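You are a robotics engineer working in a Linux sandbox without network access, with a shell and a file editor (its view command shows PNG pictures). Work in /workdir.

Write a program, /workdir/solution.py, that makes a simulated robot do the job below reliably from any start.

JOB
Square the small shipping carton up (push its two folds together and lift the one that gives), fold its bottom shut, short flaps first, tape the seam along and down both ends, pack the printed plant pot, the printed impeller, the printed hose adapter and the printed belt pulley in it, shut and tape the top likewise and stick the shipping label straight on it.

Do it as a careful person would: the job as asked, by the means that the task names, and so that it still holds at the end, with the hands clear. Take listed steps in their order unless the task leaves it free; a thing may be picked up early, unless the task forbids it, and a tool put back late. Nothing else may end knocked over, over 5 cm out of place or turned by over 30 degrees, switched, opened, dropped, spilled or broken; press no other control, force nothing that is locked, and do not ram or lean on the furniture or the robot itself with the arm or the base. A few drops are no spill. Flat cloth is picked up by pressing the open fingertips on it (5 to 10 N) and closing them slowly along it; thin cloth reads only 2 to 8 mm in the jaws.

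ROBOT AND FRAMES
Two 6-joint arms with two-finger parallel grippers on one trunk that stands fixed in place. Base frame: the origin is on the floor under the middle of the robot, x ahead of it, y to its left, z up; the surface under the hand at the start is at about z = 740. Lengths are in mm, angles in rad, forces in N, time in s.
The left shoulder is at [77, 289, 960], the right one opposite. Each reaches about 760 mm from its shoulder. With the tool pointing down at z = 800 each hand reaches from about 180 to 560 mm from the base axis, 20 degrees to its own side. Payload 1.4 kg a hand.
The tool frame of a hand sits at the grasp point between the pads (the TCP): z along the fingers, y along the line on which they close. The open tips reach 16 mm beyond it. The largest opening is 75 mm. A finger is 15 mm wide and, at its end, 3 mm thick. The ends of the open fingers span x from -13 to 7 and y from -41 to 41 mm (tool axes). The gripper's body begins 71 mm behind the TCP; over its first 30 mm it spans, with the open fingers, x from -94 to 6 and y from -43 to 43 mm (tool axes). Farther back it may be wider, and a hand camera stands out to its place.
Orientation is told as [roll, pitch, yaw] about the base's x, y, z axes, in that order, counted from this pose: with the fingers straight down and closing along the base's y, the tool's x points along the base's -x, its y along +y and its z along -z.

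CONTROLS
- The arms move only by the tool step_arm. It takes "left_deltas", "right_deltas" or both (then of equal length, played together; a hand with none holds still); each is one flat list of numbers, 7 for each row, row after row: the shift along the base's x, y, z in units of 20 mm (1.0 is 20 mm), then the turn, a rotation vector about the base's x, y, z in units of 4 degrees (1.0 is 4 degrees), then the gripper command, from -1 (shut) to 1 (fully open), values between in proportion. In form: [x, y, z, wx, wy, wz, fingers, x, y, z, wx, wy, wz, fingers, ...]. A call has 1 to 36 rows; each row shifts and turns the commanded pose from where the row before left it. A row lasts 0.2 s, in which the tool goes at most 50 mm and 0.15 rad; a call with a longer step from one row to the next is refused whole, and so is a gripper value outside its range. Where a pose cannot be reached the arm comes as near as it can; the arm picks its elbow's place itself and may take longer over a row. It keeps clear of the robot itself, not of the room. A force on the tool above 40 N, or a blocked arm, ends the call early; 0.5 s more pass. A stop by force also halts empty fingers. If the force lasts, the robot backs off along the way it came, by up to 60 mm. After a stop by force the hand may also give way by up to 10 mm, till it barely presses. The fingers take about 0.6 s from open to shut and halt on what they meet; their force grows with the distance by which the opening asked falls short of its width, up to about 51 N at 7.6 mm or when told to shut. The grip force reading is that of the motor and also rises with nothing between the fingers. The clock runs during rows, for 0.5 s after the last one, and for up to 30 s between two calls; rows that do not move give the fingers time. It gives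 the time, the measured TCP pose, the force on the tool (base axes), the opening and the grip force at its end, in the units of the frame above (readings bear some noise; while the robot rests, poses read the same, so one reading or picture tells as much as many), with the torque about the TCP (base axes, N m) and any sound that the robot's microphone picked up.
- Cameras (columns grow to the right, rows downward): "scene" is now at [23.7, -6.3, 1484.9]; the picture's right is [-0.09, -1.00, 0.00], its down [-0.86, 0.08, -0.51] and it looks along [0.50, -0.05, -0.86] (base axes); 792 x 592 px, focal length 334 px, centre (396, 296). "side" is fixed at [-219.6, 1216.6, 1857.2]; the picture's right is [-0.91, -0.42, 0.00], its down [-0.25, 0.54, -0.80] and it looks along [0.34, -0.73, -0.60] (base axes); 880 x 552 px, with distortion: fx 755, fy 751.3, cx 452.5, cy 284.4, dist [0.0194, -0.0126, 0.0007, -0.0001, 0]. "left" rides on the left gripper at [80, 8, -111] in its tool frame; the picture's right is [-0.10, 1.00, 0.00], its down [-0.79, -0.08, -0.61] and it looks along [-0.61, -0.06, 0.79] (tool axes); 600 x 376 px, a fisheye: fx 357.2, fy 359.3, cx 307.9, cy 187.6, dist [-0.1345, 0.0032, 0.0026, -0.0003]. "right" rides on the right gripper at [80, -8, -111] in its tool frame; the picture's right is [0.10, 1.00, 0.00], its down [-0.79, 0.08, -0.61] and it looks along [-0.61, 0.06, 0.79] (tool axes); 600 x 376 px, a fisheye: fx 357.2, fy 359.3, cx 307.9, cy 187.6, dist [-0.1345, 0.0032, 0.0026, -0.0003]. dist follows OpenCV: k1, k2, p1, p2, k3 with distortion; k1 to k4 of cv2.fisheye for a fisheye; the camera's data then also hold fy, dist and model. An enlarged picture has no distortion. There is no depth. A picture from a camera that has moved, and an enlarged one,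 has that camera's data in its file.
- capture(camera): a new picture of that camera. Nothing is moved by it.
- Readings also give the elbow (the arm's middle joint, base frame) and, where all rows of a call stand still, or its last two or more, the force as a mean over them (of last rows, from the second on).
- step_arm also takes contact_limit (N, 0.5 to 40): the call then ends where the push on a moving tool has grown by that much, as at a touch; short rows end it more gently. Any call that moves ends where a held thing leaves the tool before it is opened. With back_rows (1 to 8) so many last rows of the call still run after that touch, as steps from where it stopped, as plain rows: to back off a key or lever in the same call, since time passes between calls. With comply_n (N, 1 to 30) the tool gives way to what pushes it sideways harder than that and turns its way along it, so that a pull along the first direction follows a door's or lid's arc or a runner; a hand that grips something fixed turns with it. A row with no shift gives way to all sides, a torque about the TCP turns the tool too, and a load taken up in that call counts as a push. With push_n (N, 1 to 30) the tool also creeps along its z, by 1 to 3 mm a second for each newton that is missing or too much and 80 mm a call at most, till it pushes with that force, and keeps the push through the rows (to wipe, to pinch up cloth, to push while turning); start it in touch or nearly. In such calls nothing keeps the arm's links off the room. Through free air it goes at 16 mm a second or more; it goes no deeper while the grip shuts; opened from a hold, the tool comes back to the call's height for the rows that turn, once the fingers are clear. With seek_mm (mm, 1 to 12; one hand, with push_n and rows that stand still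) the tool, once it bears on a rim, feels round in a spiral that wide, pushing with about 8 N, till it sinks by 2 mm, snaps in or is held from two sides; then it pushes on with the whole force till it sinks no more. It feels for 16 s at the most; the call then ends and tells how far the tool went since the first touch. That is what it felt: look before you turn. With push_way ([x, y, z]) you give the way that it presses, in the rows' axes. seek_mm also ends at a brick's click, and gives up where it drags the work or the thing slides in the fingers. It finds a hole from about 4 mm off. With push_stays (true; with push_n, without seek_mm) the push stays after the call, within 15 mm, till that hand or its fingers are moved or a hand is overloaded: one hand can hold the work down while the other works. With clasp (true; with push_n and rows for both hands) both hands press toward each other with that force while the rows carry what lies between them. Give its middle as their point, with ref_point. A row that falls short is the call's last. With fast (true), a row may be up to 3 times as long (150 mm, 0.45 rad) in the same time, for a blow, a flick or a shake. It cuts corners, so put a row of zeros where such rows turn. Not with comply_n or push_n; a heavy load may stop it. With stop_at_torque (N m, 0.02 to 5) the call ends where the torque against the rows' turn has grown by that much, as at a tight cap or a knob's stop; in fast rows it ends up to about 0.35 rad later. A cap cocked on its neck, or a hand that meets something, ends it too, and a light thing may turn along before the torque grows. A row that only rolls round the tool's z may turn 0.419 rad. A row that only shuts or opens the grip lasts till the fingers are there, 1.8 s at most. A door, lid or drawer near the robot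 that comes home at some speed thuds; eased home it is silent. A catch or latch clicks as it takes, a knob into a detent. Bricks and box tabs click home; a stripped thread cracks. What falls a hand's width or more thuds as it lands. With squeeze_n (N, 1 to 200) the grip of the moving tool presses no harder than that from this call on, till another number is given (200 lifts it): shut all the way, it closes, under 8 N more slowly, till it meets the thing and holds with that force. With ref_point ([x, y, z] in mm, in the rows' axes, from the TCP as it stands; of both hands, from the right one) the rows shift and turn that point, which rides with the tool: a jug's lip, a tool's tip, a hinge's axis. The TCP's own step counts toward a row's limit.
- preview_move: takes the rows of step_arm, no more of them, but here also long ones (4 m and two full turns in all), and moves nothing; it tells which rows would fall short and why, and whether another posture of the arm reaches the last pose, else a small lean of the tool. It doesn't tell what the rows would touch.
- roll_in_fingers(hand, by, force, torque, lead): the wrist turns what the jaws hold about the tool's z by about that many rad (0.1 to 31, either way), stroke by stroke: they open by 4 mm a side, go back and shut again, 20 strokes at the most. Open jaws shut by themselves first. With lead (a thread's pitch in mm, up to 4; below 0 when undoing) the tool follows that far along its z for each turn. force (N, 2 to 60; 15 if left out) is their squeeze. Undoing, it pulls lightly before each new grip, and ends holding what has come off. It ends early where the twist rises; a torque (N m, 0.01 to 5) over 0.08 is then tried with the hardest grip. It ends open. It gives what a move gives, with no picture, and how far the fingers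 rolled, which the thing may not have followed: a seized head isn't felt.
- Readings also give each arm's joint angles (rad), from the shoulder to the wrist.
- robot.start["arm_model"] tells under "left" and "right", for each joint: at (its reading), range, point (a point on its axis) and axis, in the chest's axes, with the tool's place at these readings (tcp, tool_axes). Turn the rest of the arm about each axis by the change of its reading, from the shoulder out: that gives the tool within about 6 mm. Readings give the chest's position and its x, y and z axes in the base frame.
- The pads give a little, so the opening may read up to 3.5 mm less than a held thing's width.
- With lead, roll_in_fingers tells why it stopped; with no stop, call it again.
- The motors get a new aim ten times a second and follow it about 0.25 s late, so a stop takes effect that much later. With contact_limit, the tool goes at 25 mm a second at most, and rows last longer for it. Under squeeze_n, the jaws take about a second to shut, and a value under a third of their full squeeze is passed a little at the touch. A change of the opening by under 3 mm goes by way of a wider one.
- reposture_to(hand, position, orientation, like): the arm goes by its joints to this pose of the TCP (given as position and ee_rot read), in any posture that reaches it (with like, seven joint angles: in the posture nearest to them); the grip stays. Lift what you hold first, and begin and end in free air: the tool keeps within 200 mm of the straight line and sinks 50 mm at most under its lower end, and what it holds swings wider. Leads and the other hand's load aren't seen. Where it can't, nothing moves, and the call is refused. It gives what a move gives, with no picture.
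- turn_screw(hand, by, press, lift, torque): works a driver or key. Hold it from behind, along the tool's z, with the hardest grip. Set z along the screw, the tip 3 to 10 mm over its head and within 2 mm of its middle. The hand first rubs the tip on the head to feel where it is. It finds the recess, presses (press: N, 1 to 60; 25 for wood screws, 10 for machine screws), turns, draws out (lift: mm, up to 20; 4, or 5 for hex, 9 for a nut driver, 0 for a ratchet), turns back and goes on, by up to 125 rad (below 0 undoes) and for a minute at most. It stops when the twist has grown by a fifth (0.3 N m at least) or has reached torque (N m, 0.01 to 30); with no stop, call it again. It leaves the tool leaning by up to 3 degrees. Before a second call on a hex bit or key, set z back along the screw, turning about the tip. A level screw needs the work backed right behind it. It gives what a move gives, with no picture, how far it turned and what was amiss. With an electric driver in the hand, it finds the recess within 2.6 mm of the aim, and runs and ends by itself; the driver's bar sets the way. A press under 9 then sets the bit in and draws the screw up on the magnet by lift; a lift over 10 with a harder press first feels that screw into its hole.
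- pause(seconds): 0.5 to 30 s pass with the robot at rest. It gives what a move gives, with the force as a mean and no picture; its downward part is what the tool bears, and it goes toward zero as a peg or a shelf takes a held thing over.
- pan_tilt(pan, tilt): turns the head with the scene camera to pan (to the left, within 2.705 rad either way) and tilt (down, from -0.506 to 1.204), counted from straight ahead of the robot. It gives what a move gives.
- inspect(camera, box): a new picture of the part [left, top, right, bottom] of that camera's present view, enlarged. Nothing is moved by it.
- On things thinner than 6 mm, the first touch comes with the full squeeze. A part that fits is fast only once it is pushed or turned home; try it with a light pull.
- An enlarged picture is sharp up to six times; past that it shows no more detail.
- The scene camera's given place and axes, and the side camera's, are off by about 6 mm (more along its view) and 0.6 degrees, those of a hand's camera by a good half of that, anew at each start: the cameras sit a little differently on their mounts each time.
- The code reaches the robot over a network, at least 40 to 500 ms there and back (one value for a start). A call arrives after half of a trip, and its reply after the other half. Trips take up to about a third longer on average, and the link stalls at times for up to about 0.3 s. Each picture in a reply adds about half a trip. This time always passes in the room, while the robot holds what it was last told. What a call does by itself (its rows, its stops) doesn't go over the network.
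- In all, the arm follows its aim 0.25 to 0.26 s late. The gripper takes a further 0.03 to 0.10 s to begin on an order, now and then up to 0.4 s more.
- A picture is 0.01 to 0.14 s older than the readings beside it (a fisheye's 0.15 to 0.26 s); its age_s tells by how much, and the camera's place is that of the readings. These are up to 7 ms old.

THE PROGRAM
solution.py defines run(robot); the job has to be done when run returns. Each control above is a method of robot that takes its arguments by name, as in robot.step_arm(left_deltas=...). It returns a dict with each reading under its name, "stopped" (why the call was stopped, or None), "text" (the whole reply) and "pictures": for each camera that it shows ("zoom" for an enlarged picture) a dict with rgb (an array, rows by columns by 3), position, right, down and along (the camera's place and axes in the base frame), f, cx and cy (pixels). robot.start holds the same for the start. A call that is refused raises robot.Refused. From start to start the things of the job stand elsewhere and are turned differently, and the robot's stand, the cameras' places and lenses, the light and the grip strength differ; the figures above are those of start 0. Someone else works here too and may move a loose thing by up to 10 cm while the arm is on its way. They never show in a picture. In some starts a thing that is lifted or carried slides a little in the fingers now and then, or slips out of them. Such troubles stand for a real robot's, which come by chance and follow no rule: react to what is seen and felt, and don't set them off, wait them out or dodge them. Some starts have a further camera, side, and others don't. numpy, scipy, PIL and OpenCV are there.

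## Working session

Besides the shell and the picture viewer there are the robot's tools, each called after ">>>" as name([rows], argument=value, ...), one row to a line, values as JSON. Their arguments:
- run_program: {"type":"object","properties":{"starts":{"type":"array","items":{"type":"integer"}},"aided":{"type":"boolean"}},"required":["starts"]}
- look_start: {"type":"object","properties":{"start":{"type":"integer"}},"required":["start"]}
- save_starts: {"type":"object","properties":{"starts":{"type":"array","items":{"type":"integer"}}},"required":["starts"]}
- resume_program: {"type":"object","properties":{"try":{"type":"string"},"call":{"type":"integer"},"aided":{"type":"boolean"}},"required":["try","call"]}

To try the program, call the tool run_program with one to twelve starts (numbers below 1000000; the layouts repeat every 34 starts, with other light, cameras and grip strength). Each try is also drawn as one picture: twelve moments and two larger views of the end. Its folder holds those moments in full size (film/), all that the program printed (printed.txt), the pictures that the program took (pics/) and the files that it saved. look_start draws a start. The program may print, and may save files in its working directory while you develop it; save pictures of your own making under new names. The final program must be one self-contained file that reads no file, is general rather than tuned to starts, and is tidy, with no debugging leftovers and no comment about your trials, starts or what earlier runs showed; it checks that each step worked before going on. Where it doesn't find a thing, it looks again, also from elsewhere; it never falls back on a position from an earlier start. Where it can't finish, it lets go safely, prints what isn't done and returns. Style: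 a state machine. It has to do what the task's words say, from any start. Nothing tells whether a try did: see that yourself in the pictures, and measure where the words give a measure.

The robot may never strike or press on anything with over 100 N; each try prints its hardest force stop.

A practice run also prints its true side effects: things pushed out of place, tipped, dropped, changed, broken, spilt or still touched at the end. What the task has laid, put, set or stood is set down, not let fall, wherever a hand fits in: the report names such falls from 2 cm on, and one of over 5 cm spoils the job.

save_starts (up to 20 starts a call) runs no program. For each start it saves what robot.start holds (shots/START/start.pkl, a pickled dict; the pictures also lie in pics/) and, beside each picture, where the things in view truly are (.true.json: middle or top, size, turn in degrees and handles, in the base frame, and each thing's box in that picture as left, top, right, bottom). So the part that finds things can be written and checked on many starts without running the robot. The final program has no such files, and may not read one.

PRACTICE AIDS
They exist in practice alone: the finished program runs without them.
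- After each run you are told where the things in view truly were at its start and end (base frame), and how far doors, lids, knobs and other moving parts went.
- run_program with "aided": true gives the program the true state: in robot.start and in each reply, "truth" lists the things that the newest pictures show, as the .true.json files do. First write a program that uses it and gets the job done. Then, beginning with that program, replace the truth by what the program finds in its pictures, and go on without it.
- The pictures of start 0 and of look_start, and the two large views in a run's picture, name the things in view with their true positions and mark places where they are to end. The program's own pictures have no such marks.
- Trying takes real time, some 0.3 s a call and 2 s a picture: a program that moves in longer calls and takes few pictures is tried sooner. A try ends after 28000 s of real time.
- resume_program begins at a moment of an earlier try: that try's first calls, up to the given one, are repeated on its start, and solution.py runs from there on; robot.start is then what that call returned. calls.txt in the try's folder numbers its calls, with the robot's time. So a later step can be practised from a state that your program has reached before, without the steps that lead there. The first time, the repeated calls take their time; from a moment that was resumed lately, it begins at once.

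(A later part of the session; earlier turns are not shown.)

```bash
cd /workdir && cat src/60_job.py
```

```text
# ---------------------------------------------------------------- the job

STEPS = ("square the carton up", "fold its bottom shut", "tape its bottom", "pack the parts", "fold its top shut", "tape its top",
         "put the tape gun back", "stick the label on")
MOST_VISITS = {"make_room": 8, "align": 10, "stand_up": 10, "turn_over": 10, "pack": 14, "recover": 16}          # 5 for any other state

CLASP = 5.5                             # the force with which the hands hold the carton between them
LEAST_LABEL = .05                       # fingers that read wider than this hold something

Carried = namedtuple("Carried", "hand part spot tilt")


def together(aims_of, values):
    """Lists of aims for both hands, one for each value."""
    return {hand: [aims_of(hand, value) for value in values] for hand in HANDS}


class Job:
    """The state machine. A state does one step and returns the name of the next one."""

    def __init__(self, robot):
        self.arms = Arms(robot)
        self.eyes = Eyes(robot, self.arms)
        self.scene = Scene()
        self.plan = self.gun_home = None
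        self.state = self.retry = "survey"
        self.visits = Counter()
        self.undone = list(STEPS)
        self.top = UPSIDE_DOWN          # the height of the face that is being shut
        self.short = dict.fromkeys(HANDS, 0)            # about how far its short flaps are folded in
        self.hold = None                # how the left hand holds the long flaps down
        self.grip = None                # how the right hand holds the gun
        self.carried = None             # the part that a hand holds
        self.skew = None                # how the left hand holds the label
        self.fallen_in = None           # a part that left the hand over the carton
        self.packed = []

    def run(self):
        while self.state != "done":
            self.step()
        print("Not done: " + "; ".join(self.undone) if self.undone else "The job is done.")

    def step(self):
        """Runs one state. After trouble the job recovers and goes on at self.retry, by default that same state."""
        state = self.state
        self.visits[state, self.top] += 1
        if self.visits[state, self.top] > MOST_VISITS.get(state, 5):
            state = "give_up"
        if state != "recover":
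            self.retry = state
        try:
            self.state = getattr(self, state)()
        except Trouble as trouble:
            print(f"{state}: {trouble}")
            self.state = "recover"

    def finished(self, step):
        self.undone = [other for other in self.undone if other != step]

    # ------------------------------------------------------------ when something goes wrong

    def recover(self):
        self.let_go()
        for part in PARTS if self.plan else ():
            if part not in self.scene.parts and part not in self.packed:
                self.look_for_lost(part)
        return self.retry

    def give_up(self):
        """Leaves the hands free and the gun where it was found."""
        self.hold = None
        for tidy_up in (self.let_go, self.return_label, self.let_go) + (self.return_gun, self.let_go) * 2 * bool(self.gun_home):
            with suppress(Trouble):
                tidy_up()
        return "done"

    def return_label(self):
        if self.skew is not None:
            over = label_aim(Spot(*self.scene.feeder.at(20)[:2], self.scene.feeder.yaw), LABEL_HEIGHT + 20, self.skew, 35)
            self.travel(left=over.shifted(70 * Z))
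            self.arms.move(8, left=over)
            self.skew = self.arms.burden["left"] = None

    def let_go(self):
        """Draws the hands back, puts down what they still hold and brings them to rest."""
        arms = self.arms
        arms.pause(1.5)
        if self.grip and arms.width("right") < 10:
            self.grip = arms.burden["right"] = None
        if self.carried and arms.width(self.carried.hand) < 10:
            self.fallen_in = self.carried.part if self.over_carton(arms.pose(self.carried.hand).tip, 10) else None
            arms.burden[self.carried.hand] = self.carried = None
        if self.skew is not None and arms.width("left") < LEAST_LABEL:
            self.skew = arms.burden["left"] = None
        hands = ("right",) if self.hold else HANDS
        if self.hold:
            arms.move(8, left=self.hold)
        for hand in hands:
            with suppress(Trouble):
                self.draw_back(hand)
        for hand in sorted(hands, key=lambda hand: bool(arms.burden[hand])):
            with suppress(Trouble):
                self.rest(hand)
            arms.resync(hand)
        if self.grip:
            self.lay_gun(self.plan.parking)
        if self.carried:
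            self.stand_part(self.carried.spot)
        self.rest(*hands)

    def draw_back(self, hand):
        """Frees the fingers of a sheet that they pinch, or lifts the hand off the work and out of the carton."""
        arms, here = self.arms, self.arms.pose(hand)
        if norm(here.position - rest_aim(hand).position) < 40:
            return
        if not arms.burden[hand] and arms.opening[hand] == SHUT and LEAST_LABEL < arms.width(hand) < 6:
            arms.move(8, **{hand: here})
            arms.fingers(hand, 22)
            arms.move(15, **{hand: here.back(70)})
        else:
            rim = TABLE + self.scene.carton_size[1][2] if self.over_carton(here.tip, -5) else TABLE
            arms.move(12, **{hand: [here.back(10), here.back(10).shifted(max(45, rim + 35 - here.tip[2]) * Z)]})

    def look_for_lost(self, part):
        """A part that has left the hand is on the table, or in the carton if it was over that."""
        try:
            self.look_for_part(part)
        except Trouble:
            if part != self.fallen_in:
                raise
        if self.retry == "pack" and (part not in self.scene.parts or self.over_carton(self.scene.parts[part].origin, 20)):
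            self.scene.parts.pop(part, None)
            self.packed.append(part)

    def over_carton(self, point, margin):
        carton = self.scene.carton
        return carton is not None and (np.abs((point - carton.origin) @ carton.axes)[:2] < vec(END, FLANK) + margin).all()

    # ------------------------------------------------------------ moving and looking

    def travel(self, without=None, speed=36, **goals):
        if clearance(Sweep(goals.items()).spheres, self.scene.fixed_boxes()) < -6:
            raise Trouble("something stands where the hand is to go")
        table = [table_box(self.scene.bench)] if self.scene.bench else []
        self.arms.travel(self.scene.boxes(without) + table, speed, **goals)

    def rest(self, *hands):
        self.travel(**{hand: rest_aim(hand) for hand in hands})

    def search(self, what, finder):
        """Looks for a thing from straight ahead, then with the head turned, then from the resting hands."""
        found = finder(self.eyes.overview())
        for pan in () if found else (-.45, .45, 0):
            view = self.eyes.view(self.eyes.picture(pan, 1.05))
            found = found or finder(view)
        for hand in HANDS:
            if not found and not self.arms.burden[hand] and self.arms.pose(hand).position[2] > 1150:
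                found = finder(self.eyes.from_hand(hand))
        if not found:
            raise Trouble(f"the {what} was not found")
        return found

    def look_for_gun(self):
        rough = self.search("tape gun", lambda view: find_gun(view, self.scene.bench))
        self.scene.gun = find_gun(self.eyes.close_up(rough.at(0, 0, 30), 260), self.scene.bench) or rough

    def without_gun(self, view):
        """Strikes the gun out of a view, since it has the colours of the carton and of a part."""
        view.hide([box.corners() for box in gun_boxes(self.scene.gun)] if self.scene.gun else [])
        return view

    def look_for_part(self, part, view=None):
        def finder(view):
            return find_part(self.without_gun(view), part, self.scene.bench)

        self.scene.parts[part] = view and finder(view) or self.search(part.name, finder)

    def look_for_label(self):
        bench = self.scene.bench
        label = find_label(self.eyes.close_up(bench.at(270, 150, 60), 330), bench) or self.search("label", lambda view: find_label(view, bench))
        self.scene.feeder = Spot(*label.at(-LABEL_AHEAD)[:2], label.yaw)
        return label

    def carton_view(self, height=80):
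        """A close-up of the carton, with other things of its colours struck out."""
        view = self.eyes.close_up(self.scene.carton.at(0, 0, height), 320)
        view.hide(board_pictures(self.scene.board, 16) if self.scene.board else [])
        return self.without_gun(view)

    def look_at_carton(self, shape, *extra, least=.75):
        """Updates the carton's spot and gives the shape's extra values."""
        view = self.carton_view()
        spot, values, quality = fit_carton(view, self.scene.carton, shape, extra)
        if quality < .88 or spot.off(self.scene.carton)[0] > 20:
            spot, values, quality = max((spot, values, quality), fit_carton(view, self.scene.carton, shape, extra, 100), key=lambda fit: fit[2])
        if quality < least:
            raise Trouble("the carton does not look as it should")
        self.scene.carton = spot
        return values

    # ------------------------------------------------------------ getting ready

    def survey(self):
        scene = self.scene
        self.travel(**{hand: rest_aim(hand).opened(SHUT) for hand in HANDS})
        view = self.eyes.calibrate()
        scene.bench = find_bench(view) or self.search("table", find_bench)
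        scene.carton = find_flat(view, scene.bench) or self.search("carton", lambda other: find_flat(other, scene.bench))
        self.look_for_gun()
        self.look_for_label()
        for part in PARTS:
            self.look_for_part(part, view)
        view.hide([scene.carton.put(corners(FLAT_LOW, FLAT_HIGH))])
        scene.board = find_board(view, scene.bench)
        self.plan = best_plan(scene)
        return "make_room"

    def make_room(self):
        """Sets aside the parts that stand where the work is to be done."""
        for part in PARTS:
            self.set_aside(part)
        return "align" if self.plan.gun_stays else "fetch_gun"

    def set_aside(self, part):
        """Moves a part to a better spot, if it needs one."""
        hand, spot = self.plan.better_spot(part)
        if spot:
            self.pick(hand, part, TILTS)
            self.stand_part(spot)
            self.rest(hand)

    def stand_part(self, spot):
        """Stands the part that is carried on the table."""
        hand, part, _, tilt = self.carried
        way, _, _ = best_grasp(hand, part, spot, (tilt,), self.scene.boxes())
        self.travel(**{hand: part_aim(part, spot, way, tilt, 60)})
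        self.set_down(hand, part_aim(part, spot, way, tilt, 10))
        self.scene.parts[part] = spot
        self.arms.move(**{hand: part_aim(part, spot, way, tilt, 75)})

    def reach_round(self, hand, aim_of, spot, refine, thing):
        """Brings the open fingers round a thing, by the hand's camera and by the feel of the table.

        aim_of(spot) is the grip on it. Gives that grip as it turned out, or None where the thing is not at the spot.
        """
        arms = self.arms
        self.travel(**{hand: aim_of(spot).shifted(66 * Z)})
        seen = refine(self.eyes.from_hand(hand), spot, None)
        if seen and 15 < seen.off(spot)[0] < 45:
            spot = seen
            self.travel(thing, **{hand: aim_of(spot).shifted(66 * Z)})
            seen = refine(self.eyes.from_hand(hand), spot, None)
        if not seen or seen.off(spot)[0] > 15:
            return None
        spot = Spot(*(spot.origin + .6 * (seen.origin - spot.origin - arms.beyond(hand, arms.aim[hand])))[:2], spot.yaw)
        height = 14
        for _ in range(2):              # a touch well above the table may be a finger that has landed on the thing
            grip = aim_of(spot)
            low = grip.shifted((TABLE + height + 12 - grip.tip[2]) * Z)
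            arms.move(12, **{hand: [low.shifted(22 * Z), low]})
            height += 12 - arms.touch(height + 40, **{hand: (low, -Z)})[hand] - 7 * abs(grip.axes[2, 0])
            arms.move(**{hand: grip.shifted((height + 5) * Z)})
            spot = seen = refine(self.eyes.from_hand(hand), seen, height)
            if not seen or norm(aim_of(seen).tip - grip.tip) > 25:
                arms.move(15, **{hand: low.shifted(50 * Z)})
                return None
            if height < 10:
                break
        grip = aim_of(seen).shifted((height + 3) * Z)
        arms.move(8, **{hand: grip})
        arms.settle(hand)
        return grip

    def pick(self, hand, part, tilts):
        """Picks a part up, with the tool leaning by one of the tilts."""
        arms, scene, spot = self.arms, self.scene, self.scene.parts[part]
        way, tilt, _ = best_grasp(hand, part, spot, tilts, scene.boxes(part))
        try:
            grip = self.reach_round(hand, lambda at: part_aim(part, at, way, tilt, opening=WIDE), spot,
                                    lambda view, at, height: refine_part(view, part, at, height), part)
        finally:
            del scene.parts[part]
        if not grip:
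            raise Trouble(f"the {part.name} was not under the hand")
        self.carried, arms.burden[hand] = Carried(hand, part, spot, tilt), part_burden(part, tilt)
        arms.fingers(hand, SHUT, 22)
        arms.move(15, **{hand: grip.shifted(70 * Z).opened(SHUT)})
        self.check_carried()

    def check_carried(self):
        if self.arms.width(self.carried.hand) < 10:
            raise Trouble(f"the {self.carried.part.name} is not in the hand")

    def set_down(self, hand, aim):
        """Lowers a part from just above till it stands, and lets go."""
        arms = self.arms
        arms.move(12, **{hand: aim.shifted(8 * Z)})
        depth = arms.touch(**{hand: (aim, -Z)})[hand]
        arms.move(**{hand: aim.shifted((1 - depth) * Z)})
        self.check_carried()
        self.carried = arms.burden[hand] = None
        arms.fingers(hand, min(WIDE, arms.width(hand) + 12))

    def fetch_gun(self):
        """Lays the gun down near by, turned so that it can be taken up the way in which it works."""
        self.look_for_gun()
        self.carry_gun(self.plan.parking)
        return "crease_short_flaps" if self.plan.gun_stays else "align"

    def carry_gun(self, spot):
        self.take_gun(best_gun_grip([self.scene.gun, spot], self.scene.boxes("gun")))
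        self.lay_gun(spot)
        self.rest("right")

    def take_up_gun(self):
        """Takes the gun the way in which it works, after laying it afresh where it has strayed too far for that."""
        self.look_for_gun()
        found, planned = (gun_sweep(spot, [REVERSED_GRIP]).cost(self.scene.boxes("gun")) for spot in (self.scene.gun, self.plan.parking))
        if found > planned + 600:
< truncated lines 320-667 >
...       """Presses the long flaps down again after the hands have had to let go of them."""
        far, = self.look_at_carton(lambda angle: standing_shape(self.top, (90, 90, 70, angle)), 60)
        distance, angle = self.scene.carton.off(self.plan.taping)
        if far < 28 and angle < 25:
            return "fold_long_flaps"
        if angle > 10 or distance > 45:
            self.slide(self.plan.taping, slide_aim, self.top, standing_shape(self.top))
            return "refold_long_flaps"
        self.scene.carton_size = (vec(-END, -FLANK, 0), vec(END, FLANK, self.top + 60))
        self.travel(right=near_flap_aim(self.scene.carton, self.top, 20, 40))
        self.arms.move(8, 4, right=[near_flap_aim(self.scene.carton, self.top, angle, 0, angle / 18) for angle in range(20, 91, 10)])
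        return self.hold_long_flaps(min(far, 70) - 8)

    def look_at_shut_carton(self):
        self.look_at_carton(lambda: standing_shape(self.top))
        return self.scene.carton

    def tape(self):
        """Rolls the tape up the right end, along the seam and down the left end. If it snaps on the way, a second strip follows."""
        arms, top = self.arms, self.top
        carton = self.look_at_shut_carton()
        t, hold = carton.along, self.hold
        self.take_up_gun()
        grip, aside = self.grip, 0

        def roller(along, up, pitch, force=0 * Z):
            return roller_aim(carton, grip, along, top + up, pitch, force, aside)

        def roller_error():
            return arms.beyond("right", arms.aim["right"], arms.aim["right"].loads[0][1])

        def correct(shift):
            nonlocal grip
            grip = grip._replace(position=grip.position + shift @ arms.aim["right"].axes @ grip.axes.T)

        def sighted(along):
            return refine_grip(self.eyes.close_up(carton.at(along, 0, top + 60), 220), arms.pose("right"), grip)

        def press(stage, force, pull=0, slant=0, **left):
            """Rolls on to a stage, and takes the place where the roller bears as its true one, but for what the left hand yields."""
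            for _ in range(2):
                arms.move(6, 4, right=roller(*stage, force + pull), **left)
                error = (roller_error() - bool(left) * (arms.pose("left").tip - held)) @ unit(force)
                correct(error * (unit(force) + slant))
                if abs(error) < 6:
                    break
            if abs(error) > 14:
                raise Trouble("the roller did not bear on the carton")

        self.travel(speed=26, right=roller(-165, -8, -15))
        arms.pause(.5)
        grip, held = sighted(-175), arms.pose("left").tip
        sight = carton.at(-165, 0, top) - self.eyes.camera.position         # the roller's place along this line is left for the wall to tell
        arms.move(10, right=[roller(-160, -50, -15), roller(-140, -56, -15)])
        arms.sounds.clear()
        press((-125, -56, -15), 8.5 * t, slant=.5 * (sight / (sight @ t) - t), left=hold.pushing(-3.5 * t))
        press((-125, -21, -15), 8.5 * t, left=hold.pushing(-5 * t))
        arms.move(6, right=roller(-135, -21, -15), left=hold)
        arms.move(8, right=[roller(-135, 19, -15), roller(-109, 19, -15)])
        for _ in range(2):
            if roller_error() @ t < -9:         # the roller hangs low and has met the corner
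                correct(13 * Z)
                arms.move(6, right=roller(-109, 19, -15))
        for along in (-109, -41):
            press((along, 12, -15), -12 * Z)
        if not arms.heard("rip"):
            raise Trouble("no tape came off the roll")
        self.hold, self.retry = None, "refold_long_flaps"
        arms.move(10, left=[hold.free(), hold.free().shifted(68 * Z + 40 * t)])
        self.rest("left")
        carton = self.look_at_shut_carton()
        t, pitch = carton.along, 48 + top / 10
        for stages in ([(25, 12, 5)], [(60, 12, 28), (86, 12, 48)]):            # the roller trails and strays under its load
            for stage in stages:
                press(stage, -12 * Z)
            short = carton.at(105, 3) - roller_place(arms.pose("right"), sighted(stage[0] + 20))
            aside += np.clip(short @ carton.across, -14, 14)
        arms.move(6, right=roller(86 + np.clip(short @ t, 10, 40), 12, 48, -12 * Z))
        aside /= 2
        arms.move(8, right=[roller(105, 12, 48), roller(107, 28, 50), roller(138, 24, 55), roller(140, -10, pitch)])
        steadying = [steady_aim(carton, top + 3, skew) for skew in (53, 47, 41, 35, 29)]
        steady = next((aim for aim in steadying if arms.room_for("left", aim) > 15), steadying[-1])
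        self.travel(left=steady.shifted(9 * Z).back(30))
        steady = steady.shifted(-arms.touch(left=(steady, -Z))["left"] * Z).pushing(-15 * Z)
        arms.move(8, left=[steady.eased(.4), steady], right=[roller(129, -10, pitch, -2 * t), roller(125, -10, pitch, -3.5 * t)])
        for stage in ((125, -10, pitch), (125, -55, pitch - 5)):
            press(stage, -7.5 * t, -2 * Z)
        self.retry = "check_tape"
        arms.move(6, right=roller(141, -47, pitch - 5))
        arms.move(12, left=[steady.free(), steady.shifted(12 * Z).back(40)])
        self.rest("left")
        arms.move(10, right=[roller(150, -20, 50), roller(160, 60, 35)])
        self.lay_gun(self.plan.parking)
        self.rest("right")
        return "check_tape"

    def check_tape(self):
        self.retry = "refold_long_flaps"
        carton = self.look_at_shut_carton()
        view = self.carton_view()
        if taped_share(view, carton, (-102, self.top - 3), (102, self.top - 3)) < .93:
            raise Trouble("the tape does not cover the seam")
        if taped_share(view, carton, (END - 2, self.top - 14), (END - 2, self.top - 34)) < .7:
            raise Trouble("the tape does not go down the end")
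        self.finished("tape its bottom" if self.top == UPSIDE_DOWN else "tape its top")
        return "turn_over" if self.top == UPSIDE_DOWN else "return_gun"

    def turn_over(self):
        """Brings the carton round to where both hands can take it, and turns it by quarters till it is open at the top."""
        scene, goal = self.scene, self.plan.square_on
        scene.carton, name = find_posture(self.carton_view(), scene.carton, 168, 168)
        low, high, quarter = POSTURES[name]
        scene.carton_size, shape = (low, high), [corners(low, high)]
        self.look_at_carton(lambda: shape)
        if name == "open":
            self.top, self.short = UPRIGHT, dict.fromkeys(HANDS, 0)
            return "spread_long_flaps"
        if scene.carton.off(goal)[0] > 40 or scene.carton.off(goal)[1] > 12:
            self.slide(goal, slide_aim, high[2], shape)
        else:
            self.carry_carton(quarter, shape)
            self.unclasp()
        return "turn_over"

    # ------------------------------------------------------------ packing

    def spread(self, long):
        """Folds the long or the short top flaps outward, and draws the carton to its station by them."""
        arms, goal, most = self.arms, self.plan.square_on, 33 if long else 36
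        near, far = self.look_at_open_carton()
        carton = self.scene.carton

        def spreading(hand, stage):
            return spread_aim(hand, carton, long, *stage)

        def pressing(angle):
            return angle, 0, (1.5 if long else 1) * (.8 + angle / 12)

        self.travel(**{hand: spreading(hand, (0, 18, 0, 120)) for hand in HANDS})
        self.check_carton(self.open_shape(near, far))
        arms.move(12, **together(spreading, [(0, 18)]))
        arms.move(8, **together(spreading, [pressing(angle) for angle in (0, 12, 24, most)]))
        self.look_at_carton(lambda angle: self.open_shape(angle, angle) if long else standing_shape(UPRIGHT, (angle, angle, near, far)), -25)
        seen, start = self.scene.carton, carton
        carton = Spot(*(vec(start) + vec(goal) - vec(seen)))
        arms.move(6, 3, **together(lambda hand, share: spread_aim(hand, start.towards(carton, share), long, *pressing(most)), (.3, .6, 1)))
        self.scene.carton = goal
        arms.pause(2.5)
        arms.move(12, **together(spreading, [(20,), (5,), (0, 10, 0, 120)]))
        self.scene.carton_size = (vec(-END - 20, -FLANK - 12, 0), vec(END + 20, FLANK + 12, UPRIGHT + FLAP))
        self.rest(*HANDS)

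    def spread_long_flaps(self):
        """Long flaps that lean inward would catch the short ones."""
        self.spread(True)
        return "pack" if self.packed else "spread_short_flaps"

    def spread_short_flaps(self):
        """This lets the hands in."""
        self.spread(False)
        self.short = dict.fromkeys(HANDS, -SPREAD)
        return "pack"

    def pack(self):
        """Stands the next part on the carton's floor."""
        arms, part = self.arms, next((part for part in PARTS if part not in self.packed), None)
        if not part:
            self.finished("pack the parts")
            return "crease_short_flaps"
        hand, slot = part.hand, SLOTS[part]
        near, far = self.face_open_carton(part)
        carton = self.scene.carton
        if best_grasp(hand, part, self.scene.parts[part], (slot.tilt,), self.scene.boxes(part))[2] > 500:
            self.set_aside(part)
        self.pick(hand, part, (slot.tilt,))
        middle = FLAP * (sin(near) - sin(far)) / 2
        way_in = [slot_aim(part, carton, slot.entry, middle, height) for height in (200, 120, 75)]
        self.travel(speed=28, **{hand: way_in[0]})
        arms.settle(hand)
        self.check_carton(self.open_shape(near, far))
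        self.check_carried()
        arms.move(12, **{hand: way_in[1:] + [slot_aim(part, carton, slot.entry, 0, slot.height + 8), slot_aim(part, carton, slot.along, slot.across, slot.height)]})
        self.set_down(hand, slot_aim(part, carton, slot.along, slot.across, 10))
        self.packed.append(part)
        clear = [slot_aim(part, carton, slot.along, .85 * slot.across, 42), slot_aim(part, carton, slot.entry, .3 * slot.across, 66)]
        arms.move(15, **{hand: clear + way_in[::-1]})
        self.rest(hand)
        return "pack"

    # ------------------------------------------------------------ finishing

    def return_gun(self):
        self.look_for_gun()
        distance, angle = self.scene.gun.off(self.gun_home or self.scene.gun)
        if distance < 22 and angle < 14:
            self.finished("put the tape gun back")
            return "fetch_label"
        self.carry_gun(self.gun_home)
        return "return_gun"

    def fetch_label(self):
        """Feels for the feeder's top, pinches the label's free end, but not the plate under it, and peels it off."""
        arms, label = self.arms, self.look_for_label()
        skew, tilt = best_label_grip(label, self.scene.boxes("feeder"))
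        over = feeder_aim(label, skew, tilt)
        self.travel(left=over.shifted(20 * Z))
        height, depth = LABEL_HEIGHT + 14 - arms.touch(50, left=(over, -Z))["left"], 11
        arms.move(12, left=[over, over.shifted(55 * label.along)])
        for _ in range(4):
            grip = label_aim(label, height, skew, tilt, depth)
            arms.move(10, left=grip.back(depth + 24).opened(36))
            arms.settle("left")
            arms.move(8, left=arms.aim["left"].shifted((depth + 24) * grip.axes[:, 2]))
            width = arms.fingers("left", SHUT)
            if LEAST_LABEL < width < 1.2:
                break
            arms.fingers("left", 36)
            arms.move(10, left=grip.back(depth + 24))
            depth += 7 if width < 1.2 else -8
        else:
            raise Trouble("the label was not gripped")
        arms.move(6, left=[grip.shifted(back * label.along + up * Z) for back, up in ((18, 8), (60, 32), (85, 85))])
        self.skew, self.retry, arms.burden["left"] = skew, "stick_label", label_burden(skew)
        arms.move(12, left=grip.shifted(85 * label.along + 130 * Z))
        return "stick_label"

    def stick_label(self):
        """Checks how the label hangs, lays it on the carton, and presses it on from its far end as the left hand lets go."""
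        if self.skew is None:
            return "fetch_label"
        arms, carton, skew = self.arms, self.look_at_shut_carton(), self.skew

        def holding(spot, height, back=0, tilt=35):
            return label_aim(Spot(*spot.at(back)[:2], spot.yaw), UPRIGHT + height, skew, tilt)

        shown = Spot(*self.eyes.camera.on_level(self.eyes.camera.pixels(carton.at(0, 0, UPRIGHT)), TABLE + UPRIGHT + 65)[:2], carton.yaw)
        self.travel(speed=22, left=holding(shown, 85, 0, 5))
        self.check_carton(standing_shape(UPRIGHT))
        seen = refine_label(self.eyes.close_up(carton.at(0, 0, UPRIGHT), 170), carton, shown, 86, 5)
        if not seen:
            raise Trouble("the label is not in the hand")
        goal = label_goal(carton)
        askew = wrap(seen.yaw - shown.yaw)
        held = Spot(*(goal.origin + shown.origin - seen.origin)[:2], goal.yaw).turned(np.clip(askew, -1.5, 1.5) - askew, goal.origin)
        arms.move(10, 4, left=[holding(held, 110, 0, 20), holding(held, 100)])
        arms.move(5, left=holding(held, 19))
        self.skew, arms.burden["left"], self.retry = None, None, "smooth_label"
        label = self.look_at_label() or goal
        with suppress(Trouble):
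            self.travel(right=smoothing_aim(label, -38, UPRIGHT + 40))
            self.smooth(label, -38, 8)
        arms.fingers("left", 8)
        arms.move(4, left=[holding(held, *stage) for stage in ((21, 12), (33, 22, 40), (48, 32, 45), (68, 42, 50), (103, 50, 55))])
        self.rest("left")
        arms.move(10, right=[arms.aim["right"].free(), arms.aim["right"].free().shifted(35 * Z)])
        return "smooth_label"

    def look_at_label(self):
        carton = self.scene.carton
        return refine_label(self.eyes.close_up(carton.at(0, 0, UPRIGHT), 170), carton, label_goal(carton))

    def smooth_label(self):
        arms = self.arms
        self.rest("right")
        self.look_at_carton(lambda: standing_shape(UPRIGHT), least=.6)
        label = self.look_at_label()
        if not label:
            raise Trouble("the label is not on the carton")
        self.travel(right=smoothing_aim(label, 0, UPRIGHT + 35))
        for along in (0, 38):
            arms.move(10, right=smoothing_aim(label, along, UPRIGHT + 30))
            self.smooth(label, along, 7)
            arms.move(10, right=[arms.aim["right"].free(), arms.aim["right"].free().shifted(35 * Z)])
        self.rest("right")
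        label = self.look_at_label()
        if not label:
            raise Trouble("the label did not stay on the carton")
        if label.off(self.scene.carton)[1] < 8:
            self.finished("stick the label on")
        return "done"

    def smooth(self, label, along, force):
        height = UPRIGHT + 4 - self.arms.touch(right=(smoothing_aim(label, along, UPRIGHT + 4), -Z))["right"]
        self.arms.move(8, right=smoothing_aim(label, along, height, force))


def run(robot):
    Job(robot).run()
```

```bash
cd /workdir && sed -n 318,668p src/60_job.py
```

```text
        found, planned = (gun_sweep(spot, [REVERSED_GRIP]).cost(self.scene.boxes("gun")) for spot in (self.scene.gun, self.plan.parking))
        if found > planned + 600:
            self.carry_gun(self.plan.parking)
            self.look_for_gun()
        self.take_gun(REVERSED_GRIP)

    def take_gun(self, grip):
        arms, scene = self.arms, self.scene
        aim = self.reach_round("right", lambda spot: gun_grip_aim(spot, grip, 0, 60), scene.gun, refine_gun, "gun")
        if not aim:
            raise Trouble("the tape gun was not under the hand")
        if not 17 < arms.fingers("right", SHUT) < 27:
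            arms.fingers("right", 60)
            raise Trouble("the tape gun was not gripped")
        self.gun_home = self.gun_home or scene.gun
        self.grip, arms.burden["right"], scene.gun = grip, gun_burden(grip), None
        arms.move(10, right=aim.shifted(75 * Z).opened(SHUT))

    def lay_gun(self, spot):
        arms = self.arms
        self.travel(speed=26, right=gun_grip_aim(spot, self.grip, 70))
        arms.move(12, right=gun_grip_aim(spot, self.grip, 15))
        arms.move(5, right=gun_grip_aim(spot, self.grip, 0))
        arms.burden["right"] = None
        arms.move(5, right=gun_grip_aim(spot, self.grip, -1))
        if arms.beyond("right", arms.aim["right"])[2] > 15:         # the gun has sagged in the fingers, and swings level in a light grip
            arms.fingers("right", SHUT, 10)
            arms.move(5, right=arms.aim["right"].pushing(-2 * Z))
            arms.move(5, right=arms.aim["right"].free())
        arms.fingers("right", 56)
        arms.move(18, right=gun_grip_aim(spot, self.grip, 80))
        self.grip, self.scene.gun = None, spot

    def look_for_flat(self):
        self.scene.carton = self.search("flat carton", lambda view: find_flat(view, self.scene.bench))
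        self.scene.carton_size = (FLAT_LOW, FLAT_HIGH)
        return self.scene.carton

    def slide(self, goal, aim_of, height, shape):
        """Slides the carton over the table, under a fingertip of each hand."""
        arms, start = self.arms, self.scene.carton
        self.travel(**{hand: aim_of(hand, start, height + 35) for hand in HANDS})
        self.check_carton(shape)
        depths = arms.touch(**{hand: (aim_of(hand, start, height + 2), -Z) for hand in HANDS})

        def dragging(hand, share):
            aim, ahead = (aim_of(hand, start.towards(goal, s), height + 2 - depths[hand]) for s in (share, share + .01))
            return aim.pushing(-5 * Z + (2.2 * unit(ahead.tip - aim.tip) if share else 0))

        arms.move(8, **together(dragging, np.linspace(0, 1, 2 + int(start.off(goal)[1] / 8))))
        self.scene.carton = goal
        arms.move(12, **together(lambda hand, lift: aim_of(hand, goal, height + lift), (4, 40)))
        self.rest(*HANDS)

    def align(self):
        """Slides the flat carton to where it can be squared."""
        flat, goal = self.look_for_flat(), self.plan.squaring
        distance, angle = flat.off(goal)
        if self.plan.squaring_cost(flat) < self.plan.squaring_cost(goal) + 100 * self.visits["align", self.top] or distance < 8 and angle < 3:
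            return "square"
        self.slide(goal, drag_aim, 10, [corners(FLAT_LOW, FLAT_HIGH)])
        return "align"

    def check_carton(self, bodies):
        """Makes sure, with the hands already near, that the carton is still where it was seen."""
        view, carton = self.carton_view(40), self.scene.carton
        here, _, quality = fit_carton(view, carton, lambda: bodies)
        if quality < .85:
            here = max((here, _, quality), fit_carton(view, carton, lambda: bodies, (), 100), key=lambda fit: fit[2])[0]
        distance, angle = here.off(carton)
        if distance > 16 or angle > 8:
            self.scene.carton = here
            raise Trouble("the carton has been moved")

    # ------------------------------------------------------------ squaring and turning the carton

    def pin(self, flat):
        """Wedges the left fingertips in between the near flaps, while the right ones keep the carton from sliding."""
        arms = self.arms
        depths = arms.touch(40, left=(pin_aim(flat, -108, 22), -Z), right=(hold_aim(flat, 30), -Z))
        upper, hold = 22 - depths["left"], hold_aim(flat, 30 - depths["right"]).pushing(-11 * Z)
        arms.move(10, right=hold)
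        for below in (6, 8, 4.5, 9):
            arms.move(10, left=[pin_aim(flat, -112, upper + 14), pin_aim(flat, -148, upper + 10), pin_aim(flat, -148, upper - below + 1)])
            error = arms.beyond("left", pin_aim(flat, -148, upper - below))[2]
            for deep in (-117, -109, -101)[:1 + self.visits["square", self.top]]:
                arms.move(4, left=pin_aim(flat, deep, upper - below - .5 * error))
                across = (arms.pose("left").tip - flat.origin) @ flat.across
                if across < deep - 4:
                    break
            arms.move(4, left=pin_aim(flat, across, upper - 8).pushing(3 * flat.across - 10 * Z))
            if 6.5 < TABLE + upper - arms.pose("left").tip[2] < 13:
                return pin_aim(flat, across, upper - 8)
            arms.move(10, left=pin_aim(flat, -148, upper + 10))
        raise Trouble("the fingertips did not get in between the flaps")

    def square(self):
        """Pins the lower wall by its flap, and feels for the fold that gives."""
        arms, flat, self.retry = self.arms, self.scene.carton, "align"
        self.travel(left=pin_aim(flat, -108, 45), right=hold_aim(flat, 45))
        self.check_carton([corners(FLAT_LOW, FLAT_HIGH)])
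        pin = self.pin(flat).pushing(3 * flat.across - 15 * Z)
        arms.move(left=[pin] * 2, right=[hold_aim(flat, 45), fold_aim(flat, 0, 170, 40)])
        height = 9 - arms.touch(right=(fold_aim(flat, 0, 167, 6), -Z))["right"]
        arms.move(8, right=fold_aim(flat, 0, 165, height))
        depth = arms.touch(right=(fold_aim(flat, 0, 156, height), flat.along))["right"]
        stages = [(angle, 152 - angle / 18) for angle in (0, 0, 5, 10, 20, 35, 50, 70, 90, 105, 120, 135, 137)]
        return self.raise_fold(pin, Spot(*flat.at(depth - 4)[:2], flat.yaw), height, stages, 8)

    def raise_fold(self, pin, flat, height, stages, seconds):
        """Pushes the end wall up, by (angle, radius), and holds it well past square, since it springs back."""
        arms, radius, self.retry = self.arms, stages[-1][1], "stand_up"

        def raising(hand, stage):
            angle = stage[0]
            way = np.interp(angle, (15, 50), (1, sin(angle))) * (flat.along - .38 * flat.across) + min(0, cos(angle)) * Z
            push = np.interp(angle, (10, 45, 120, 135), (7, 2.5, 2.5, 3.5)) * way
            return pin.pushing(-.8 * level(push)) if hand == "left" else fold_aim(flat, *stage, height).pushing(push)

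        self.scene.carton_size = (vec(-END, -TUBE, 0), vec(END, TUBE, 2 * FLANK))
        arms.move(7, **together(raising, stages))
        arms.pause(seconds)
        arms.move(12, left=[pin] * 5, right=[fold_aim(flat, angle, radius + 5, height) for angle in (125, 110, 95, 80)] + [fold_aim(flat, 62, 177, height)])
        arms.move(15, left=[pin.free().shifted(10 * Z), pin_aim(flat, -134, 48)], right=[fold_aim(flat, 55, 190)] * 2)
        self.rest(*HANDS)
        return "stand_up"

    def look_at_lying_carton(self):
        """Gives the angle at which its end walls stand."""
        view = self.carton_view()
        fits = [fit_carton(view, self.scene.carton, lambda angle: [lying_shape(angle)], [skew], 50) for skew in (10, 50, 90)]
        spot, (skew,), quality = max(fits, key=lambda fit: fit[2])
        if quality < .75:
            raise Trouble("the carton does not look as it should")
        self.scene.carton = spot
        return skew

    def square_again(self):
        """Pins the carton that stands open but leans, and pushes it past square once more."""
        arms, skew, self.retry = self.arms, self.look_at_lying_carton(), "stand_up"
        flat = self.scene.carton
        self.travel(left=pin_aim(flat, -130, 48), right=fold_aim(flat, skew - 20, 175))
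        arms.move(12, left=pin_aim(flat, -112, 22), right=fold_aim(flat, skew - 15, 125))
        height = 8 - arms.touch(left=(pin_aim(flat, -112, 8), -Z))["left"]
        pin = pin_aim(flat, -112, height).pushing(3 * flat.across - 15 * Z)
        return self.raise_fold(pin, flat, 3, [(angle, 125) for angle in (skew - 12, *steps(skew - 12, 138, 15))], min(10, 92 - skew))

    def clasp(self, quarter, share, shape, spots):
        """Presses both hands on the end walls, and gives the gap between where they bear and where the walls were seen."""
        arms, gap = self.arms, 0

        def beside(lift, *pressing):
            return {hand: clasp_aim(hand, spots[hand], quarter, share, lift - 20 * share, *pressing) for hand in HANDS}

        self.travel(**beside(25, 24))
        self.check_carton(shape)
        arms.move(15, **beside(0, 22))
        while gap > -25:
            arms.move(6, **beside(0, gap, CLASP))
            error = sum(arms.beyond(hand, arms.aim[hand]) @ spots[hand].along * SIDE[hand] for hand in HANDS) / 2
            gap += error
            if error > -3:
                return gap
        raise Trouble("the hands did not bear on the end walls")

    def carry_carton(self, quarter, shape, turned=0):
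        """Takes the carton between both hands, swings its near side up unless it is turned already, and sets it down square on."""
        arms, goal = self.arms, self.plan.square_on
        starts = {hand: by_end_wall(hand, self.scene.carton) for hand in HANDS}
        gap = self.clasp(quarter, turned, shape, starts)

        def carrying(hand, stage):
            share, lift = stage
            return clasp_aim(hand, starts[hand].towards(goal, min(1, 1.6 * share)), quarter, max(turned, share), -20 if turned else lift, gap, CLASP)

        self.scene.carton_size = (vec(-END, -TUBE, 0), vec(END, TUBE, 2 * TUBE))
        arms.move(9, 4, **together(carrying, [(0, 0), (0, 26)] + [(share, 32) for share in steps(0, 1, .17)]))
        arms.move(5, **together(carrying, [(1, -5)]))
        self.scene.carton = goal

    def unclasp(self):
        arms, along = self.arms, self.plan.square_on.along
        aims = {hand: aim.free().shifted(max(0, arms.beyond(hand, aim)[2] - 4) * Z) for hand, aim in arms.aim.items()}
        arms.move(10, **together(lambda hand, away: aims[hand].shifted(away * (SIDE[hand] * along + .9 * Z)), (0, 24)))
        self.rest(*HANDS)

    def look_at_tube(self):
        """Gives the angle between the walls of the carton that stands with both ends open."""
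        return self.look_at_carton(lambda angle: [tube_shape(angle)], 90)[0]

    def true_up(self):
        """Shifts the hands that clasp the standing carton against each other, till its corners are square."""
        for _ in range(3):
            error = 91 - self.look_at_tube()
            if abs(error) < 2.5:
                break
            self.arms.move(4, **{hand: self.arms.aim[hand].shifted(SIDE[hand] * END * sin(error) * self.plan.square_on.across) for hand in HANDS})

    def stand_up(self):
        """Stands the squared carton on one of its open ends."""
        self.scene.carton, posture = find_posture(self.carton_view(), self.scene.carton, 204, 204)
        if posture == "open":
            self.scene.carton_size = (vec(-END, -FLANK, 0), vec(END, FLANK, 2 * TUBE))
            skew = self.look_at_tube()
            if abs(skew - 90) < 7:
                self.finished("square the carton up")
                return "fetch_gun" if self.plan.gun_stays else "crease_short_flaps"
            self.carry_carton(STAND_UP, [tube_shape(skew)], 1)
        else:
            skew = self.look_at_lying_carton()
            if skew < 80:
                return "align" if skew < 15 else "square_again"
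            self.carry_carton(STAND_UP, [lying_shape(skew)])
        with suppress(Trouble):
            self.true_up()
        self.unclasp()
        return "stand_up"

    def open_shape(self, near, far):
        return standing_shape(self.top, (self.short["left"], self.short["right"], near, far))

    def look_at_open_carton(self):
        """Gives the angles of the standing carton's long flaps."""
        return self.look_at_carton(self.open_shape, 0, 0)

    def face_open_carton(self, part=None):
        """As look_at_open_carton, but brings the carton back first if it has strayed from its station, or out of a part's reach."""
        long = self.look_at_open_carton()
        start, goal = self.scene.carton, self.plan.square_on
        distance, angle = start.off(goal)
        if distance < 42 and angle < 14 and (not part or distance < 12 or Sweep(packing_poses(start, part)).reach > 6):
            return long
        if self.top == UPRIGHT:
            self.spread(True)
        else:
            self.carry_carton(STAND_UP, self.open_shape(*long), 1)
            self.unclasp()
        return self.look_at_open_carton()

    # ------------------------------------------------------------ shutting a face

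    def crease_short_flaps(self):
        """Folds the short flaps half way, one at a time, while the other hand keeps the light carton from sliding."""
        arms, top = self.arms, self.top
        first = 0 if top == UPSIDE_DOWN else -15
        shape = self.open_shape(*self.face_open_carton())
        carton = self.scene.carton
        self.travel(**{hand: short_flap_aim(hand, carton, top, first, 35) for hand in HANDS})
        self.check_carton(shape)
        for hand, other in OTHER.items():
            arms.move(15, **{other: [brace_aim(other, carton, top, 22), brace_aim(other, carton, top)],
                             hand: [short_flap_aim(hand, carton, top, first, gap) for gap in (30, 15)]})
            for angles in (range(first, 46, 15), (60, 75, 90, 105)):
                arms.move(10, **{hand: [short_flap_aim(hand, carton, top, angle, 0, 1.5 + angle / 66) for angle in angles]})
                if norm(arms.beyond(hand, arms.aim[hand])) > 25:
                    self.retry = "spread_long_flaps" if top == UPRIGHT else self.retry
                    raise Trouble("a short flap did not give")
            self.short[hand] = max(self.short[hand], 45)
            arms.move(15, **{other: [brace_aim(other, carton, top, 22)] * 3,
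                             hand: [short_flap_aim(hand, carton, top, *stage) for stage in ((70,), (35, 12), (0, 35))]})
        return "fold_short_flaps"

    def fold_short_flaps(self):
        """Folds both short flaps in, well past level, since they spring back."""
        arms, carton, top, last, self.retry = self.arms, self.scene.carton, self.top, 165, "crease_short_flaps"
        arms.move(15, **together(lambda hand, angle: short_flap_aim(hand, carton, top, angle, 20), (0, 25)))
        arms.move(10, **together(lambda hand, angle: short_flap_aim(hand, carton, top, angle, 0, angle / 41), range(45, last + 1, 15)))
        self.short = dict.fromkeys(HANDS, 90)
        lacking = max(norm(arms.beyond(hand, arms.aim[hand])) for hand in HANDS)
        if lacking > (22 if top == UPSIDE_DOWN else 44):
            raise Trouble("the short flaps did not go down")
        arms.pause(8 if top == UPSIDE_DOWN else 15 if lacking < 24 else 30)         # a flap that a part holds up needs longer
        arms.move(15, **together(lambda hand, angle: short_flap_aim(hand, carton, top, angle), range(last - 15, 59, -15)))
        arms.move(**{hand: short_flap_aim(hand, carton, top, 45, 50) for hand in HANDS})
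        self.rest(*HANDS)
        return "fold_long_flaps"

    def draw_carton(self, start, goal, far):
        """Draws the open carton over the table by its far flap, which the left hand pinches."""
        self.arms.move(10, 3, left=[pinch_aim(start.towards(goal, share), self.top, far, 4, -1) for share in np.linspace(0, 1, 6)]
                       + [pinch_aim(goal, self.top, far)])
        self.scene.carton = goal

    def fold_long_flaps(self):
        """Draws the carton round by its far flap, folds both long flaps and leaves the left hand holding them down."""
        arms, top, goal = self.arms, self.top, self.plan.taping
        near, far = self.look_at_open_carton()
        start = self.scene.carton
        start = start.turned(max(0, SQUARE_ON + 2 - start.yaw), start.at(80, FLANK))
        self.travel(left=pinch_aim(start, top, far, opening=50).back(70))
        self.check_carton(self.open_shape(near, far))
        arms.move(15, left=pinch_aim(start, top, far))
        if not 1.2 < arms.fingers("left", SHUT) < 6:
            arms.fingers("left", 40)
            arms.move(15, left=arms.aim["left"].back(70))
            raise Trouble("the far flap was not gripped")
        self.draw_carton(start, goal, far)
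        self.look_at_open_carton()
        carton = self.scene.carton
        pinch = pinch_aim(goal, top, far)

        def folding(hand, angle):
            push = near_flap_aim(carton, top, angle, 0, np.interp(angle, (0, 20, 40, 80, 90), (1.5, 5.5, 6.5, 7, 10)))
            force, at = push.loads[0]
            return push if hand == "right" else pinch.pushing(-(force @ carton.across) * carton.across, at).pushing(-5 * Z, carton.at(30))

        self.travel(right=near_flap_aim(carton, top, 0, 40))
        self.fold_near_flap(folding, carton, far)
        most = next((angle for angle in (76, 70, 64) if Sweep([("left", pinch_aim(carton, top, angle))]).cost([]) < 150), 58)
        self.retry = "refold_long_flaps"
        arms.move(8, 4, left=[pinch_aim(carton, top, angle, 0, 5) for angle in steps(0, most, 13)])
        arms.pause(4)
        free = most - 31
        arms.move(8, 4, left=[pinch_aim(carton, top, most - 16, 0, 3), pinch_aim(carton, top, free)])
        arms.fingers("left", 22)
        arms.move(15, left=pinch_aim(carton, top, free).back(75))
        return self.hold_long_flaps(free - 8)

    def fold_near_flap(self, folding, carton, far):
        """Where a short flap that has risen again is in the near flap's way, the carton goes back to have that folded."""
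        arms = self.arms
        for angles in (range(0, 51, 10), range(60, 91, 10)):
            arms.move(8, 4, **together(folding, angles))
            if norm(arms.beyond("right", arms.aim["right"])) > 21:
                self.retry = "crease_short_flaps"
                arms.move(12, left=pinch_aim(carton, self.top, far), right=arms.pose("right").back(50))
                self.rest("right")
                self.draw_carton(carton, self.plan.square_on.turned(5, self.plan.square_on.origin), far)
                raise Trouble("the near flap did not go down")

    def hold_long_flaps(self, far):
        """Presses the far flap down from an angle; the left fingers then span the seam, and relieve the right hand."""
        arms, carton, top = self.arms, self.scene.carton, self.top
        self.scene.carton_size = (vec(-END, -FLANK, 0), vec(END, FLANK, top + 60))
        over = straddle_aim(carton, top, far, 8)
        self.travel(left=over.shifted(45 * Z))
        arms.move(12, left=over)
        arms.move(6, left=[straddle_aim(carton, top, angle, 0, np.interp(angle, (far, 90), (1, 7))) for angle in steps(far, 90, 9)])
        off = near_flap_aim(carton, top, 90)
        arms.move(8, left=straddle_aim(carton, top).pushing(-20 * Z), right=off.shifted(4 * Z))
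        if not -16 < arms.beyond("left", arms.aim["left"])[2] < 14:
            raise Trouble("the long flaps did not go down")
        arms.move(right=off.shifted(12 * Z).back(60))
        self.scene.carton_size, self.hold = (vec(-END, -FLANK, 0), vec(END, FLANK, top)), arms.aim["left"]
        self.rest("right")
        self.finished("fold its bottom shut" if top == UPSIDE_DOWN else "fold its top shut")
        return "tape"

    def refold_long_flaps(self):
        """Presses the long flaps down again after the hands have had to let go of them."""
        far, = self.look_at_carton(lambda angle: standing_shape(self.top, (90, 90, 70, angle)), 60)
```

```bash
cd /workdir && grep -n '^==\|^##\|^plan' runs/122_start40/log.txt | cut -c1-200 | tail -52; grep -n '^==\|^##\|^plan' runs/122_start47/log.txt | cut -c1-200 | head -30
```

```text
1:== survey call 0
7:plan 424,90,90 416,-40,90 402,-130,139 248,-384,-100 bench 199,442,0 board 568,-15,-10 mount [ 5.5  2.   3.1 -0.2  0.6  0.2]
8:== make_room call 8
52:== fetch_gun call 55
76:== align call 80
85:== align call 88
94:== align call 96
96:== square call 97
106:##  square: the move ended early: a pose was out of reach
107:== recover call 105
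116:== align call 113
125:== align call 121
127:== square call 122
136:##  square: the move ended early: a pose was out of reach
137:== recover call 129
146:== align call 137
148:== square call 138
157:##  square: the move ended early: a pose was out of reach
158:== recover call 145
167:== align call 153
169:== square call 154
190:== stand_up call 176
206:== stand_up call 187
227:== stand_up call 203
245:== stand_up call 216
250:== crease_short_flaps call 218
262:== fold_short_flaps call 229
268:== fold_long_flaps call 235
289:== tape call 256
357:== check_tape call 316
362:== turn_over call 318
373:== turn_over call 327
385:== turn_over call 337
398:== turn_over call 347
411:== turn_over call 357
424:== turn_over call 367
437:== turn_over call 377
450:== turn_over call 387
463:== turn_over call 397
476:== turn_over call 407
489:== turn_over call 417
534:##  Not done: pack the parts; fold its top shut; tape its top; stick the label on
535:== end done
1:== survey call 0
7:plan 462,-70,90 408,20,90 446,-80,139 518,-507,-107 bench 297,342,0 board 728,-100,1 mount [-3.4 -4.7 -0.9 -0.2 -0.3  0.9]
8:== make_room call 8
81:== fetch_gun call 88
105:== align call 113
114:== align call 121
116:== square call 122
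138:== stand_up call 145
153:== stand_up call 156
158:== crease_short_flaps call 158
170:== fold_short_flaps call 169
173:##  fold_short_flaps: the short flaps did not go down
174:== recover call 171
182:== crease_short_flaps call 179
198:##  crease_short_flaps: the carton does not look as it should
199:== recover call 191
205:== crease_short_flaps call 197
208:##  crease_short_flaps: the carton does not look as it should
209:== recover call 198
215:== crease_short_flaps call 204
218:##  crease_short_flaps: the carton does not look as it should
219:== recover call 205
225:== crease_short_flaps call 211
226:== stopped
```

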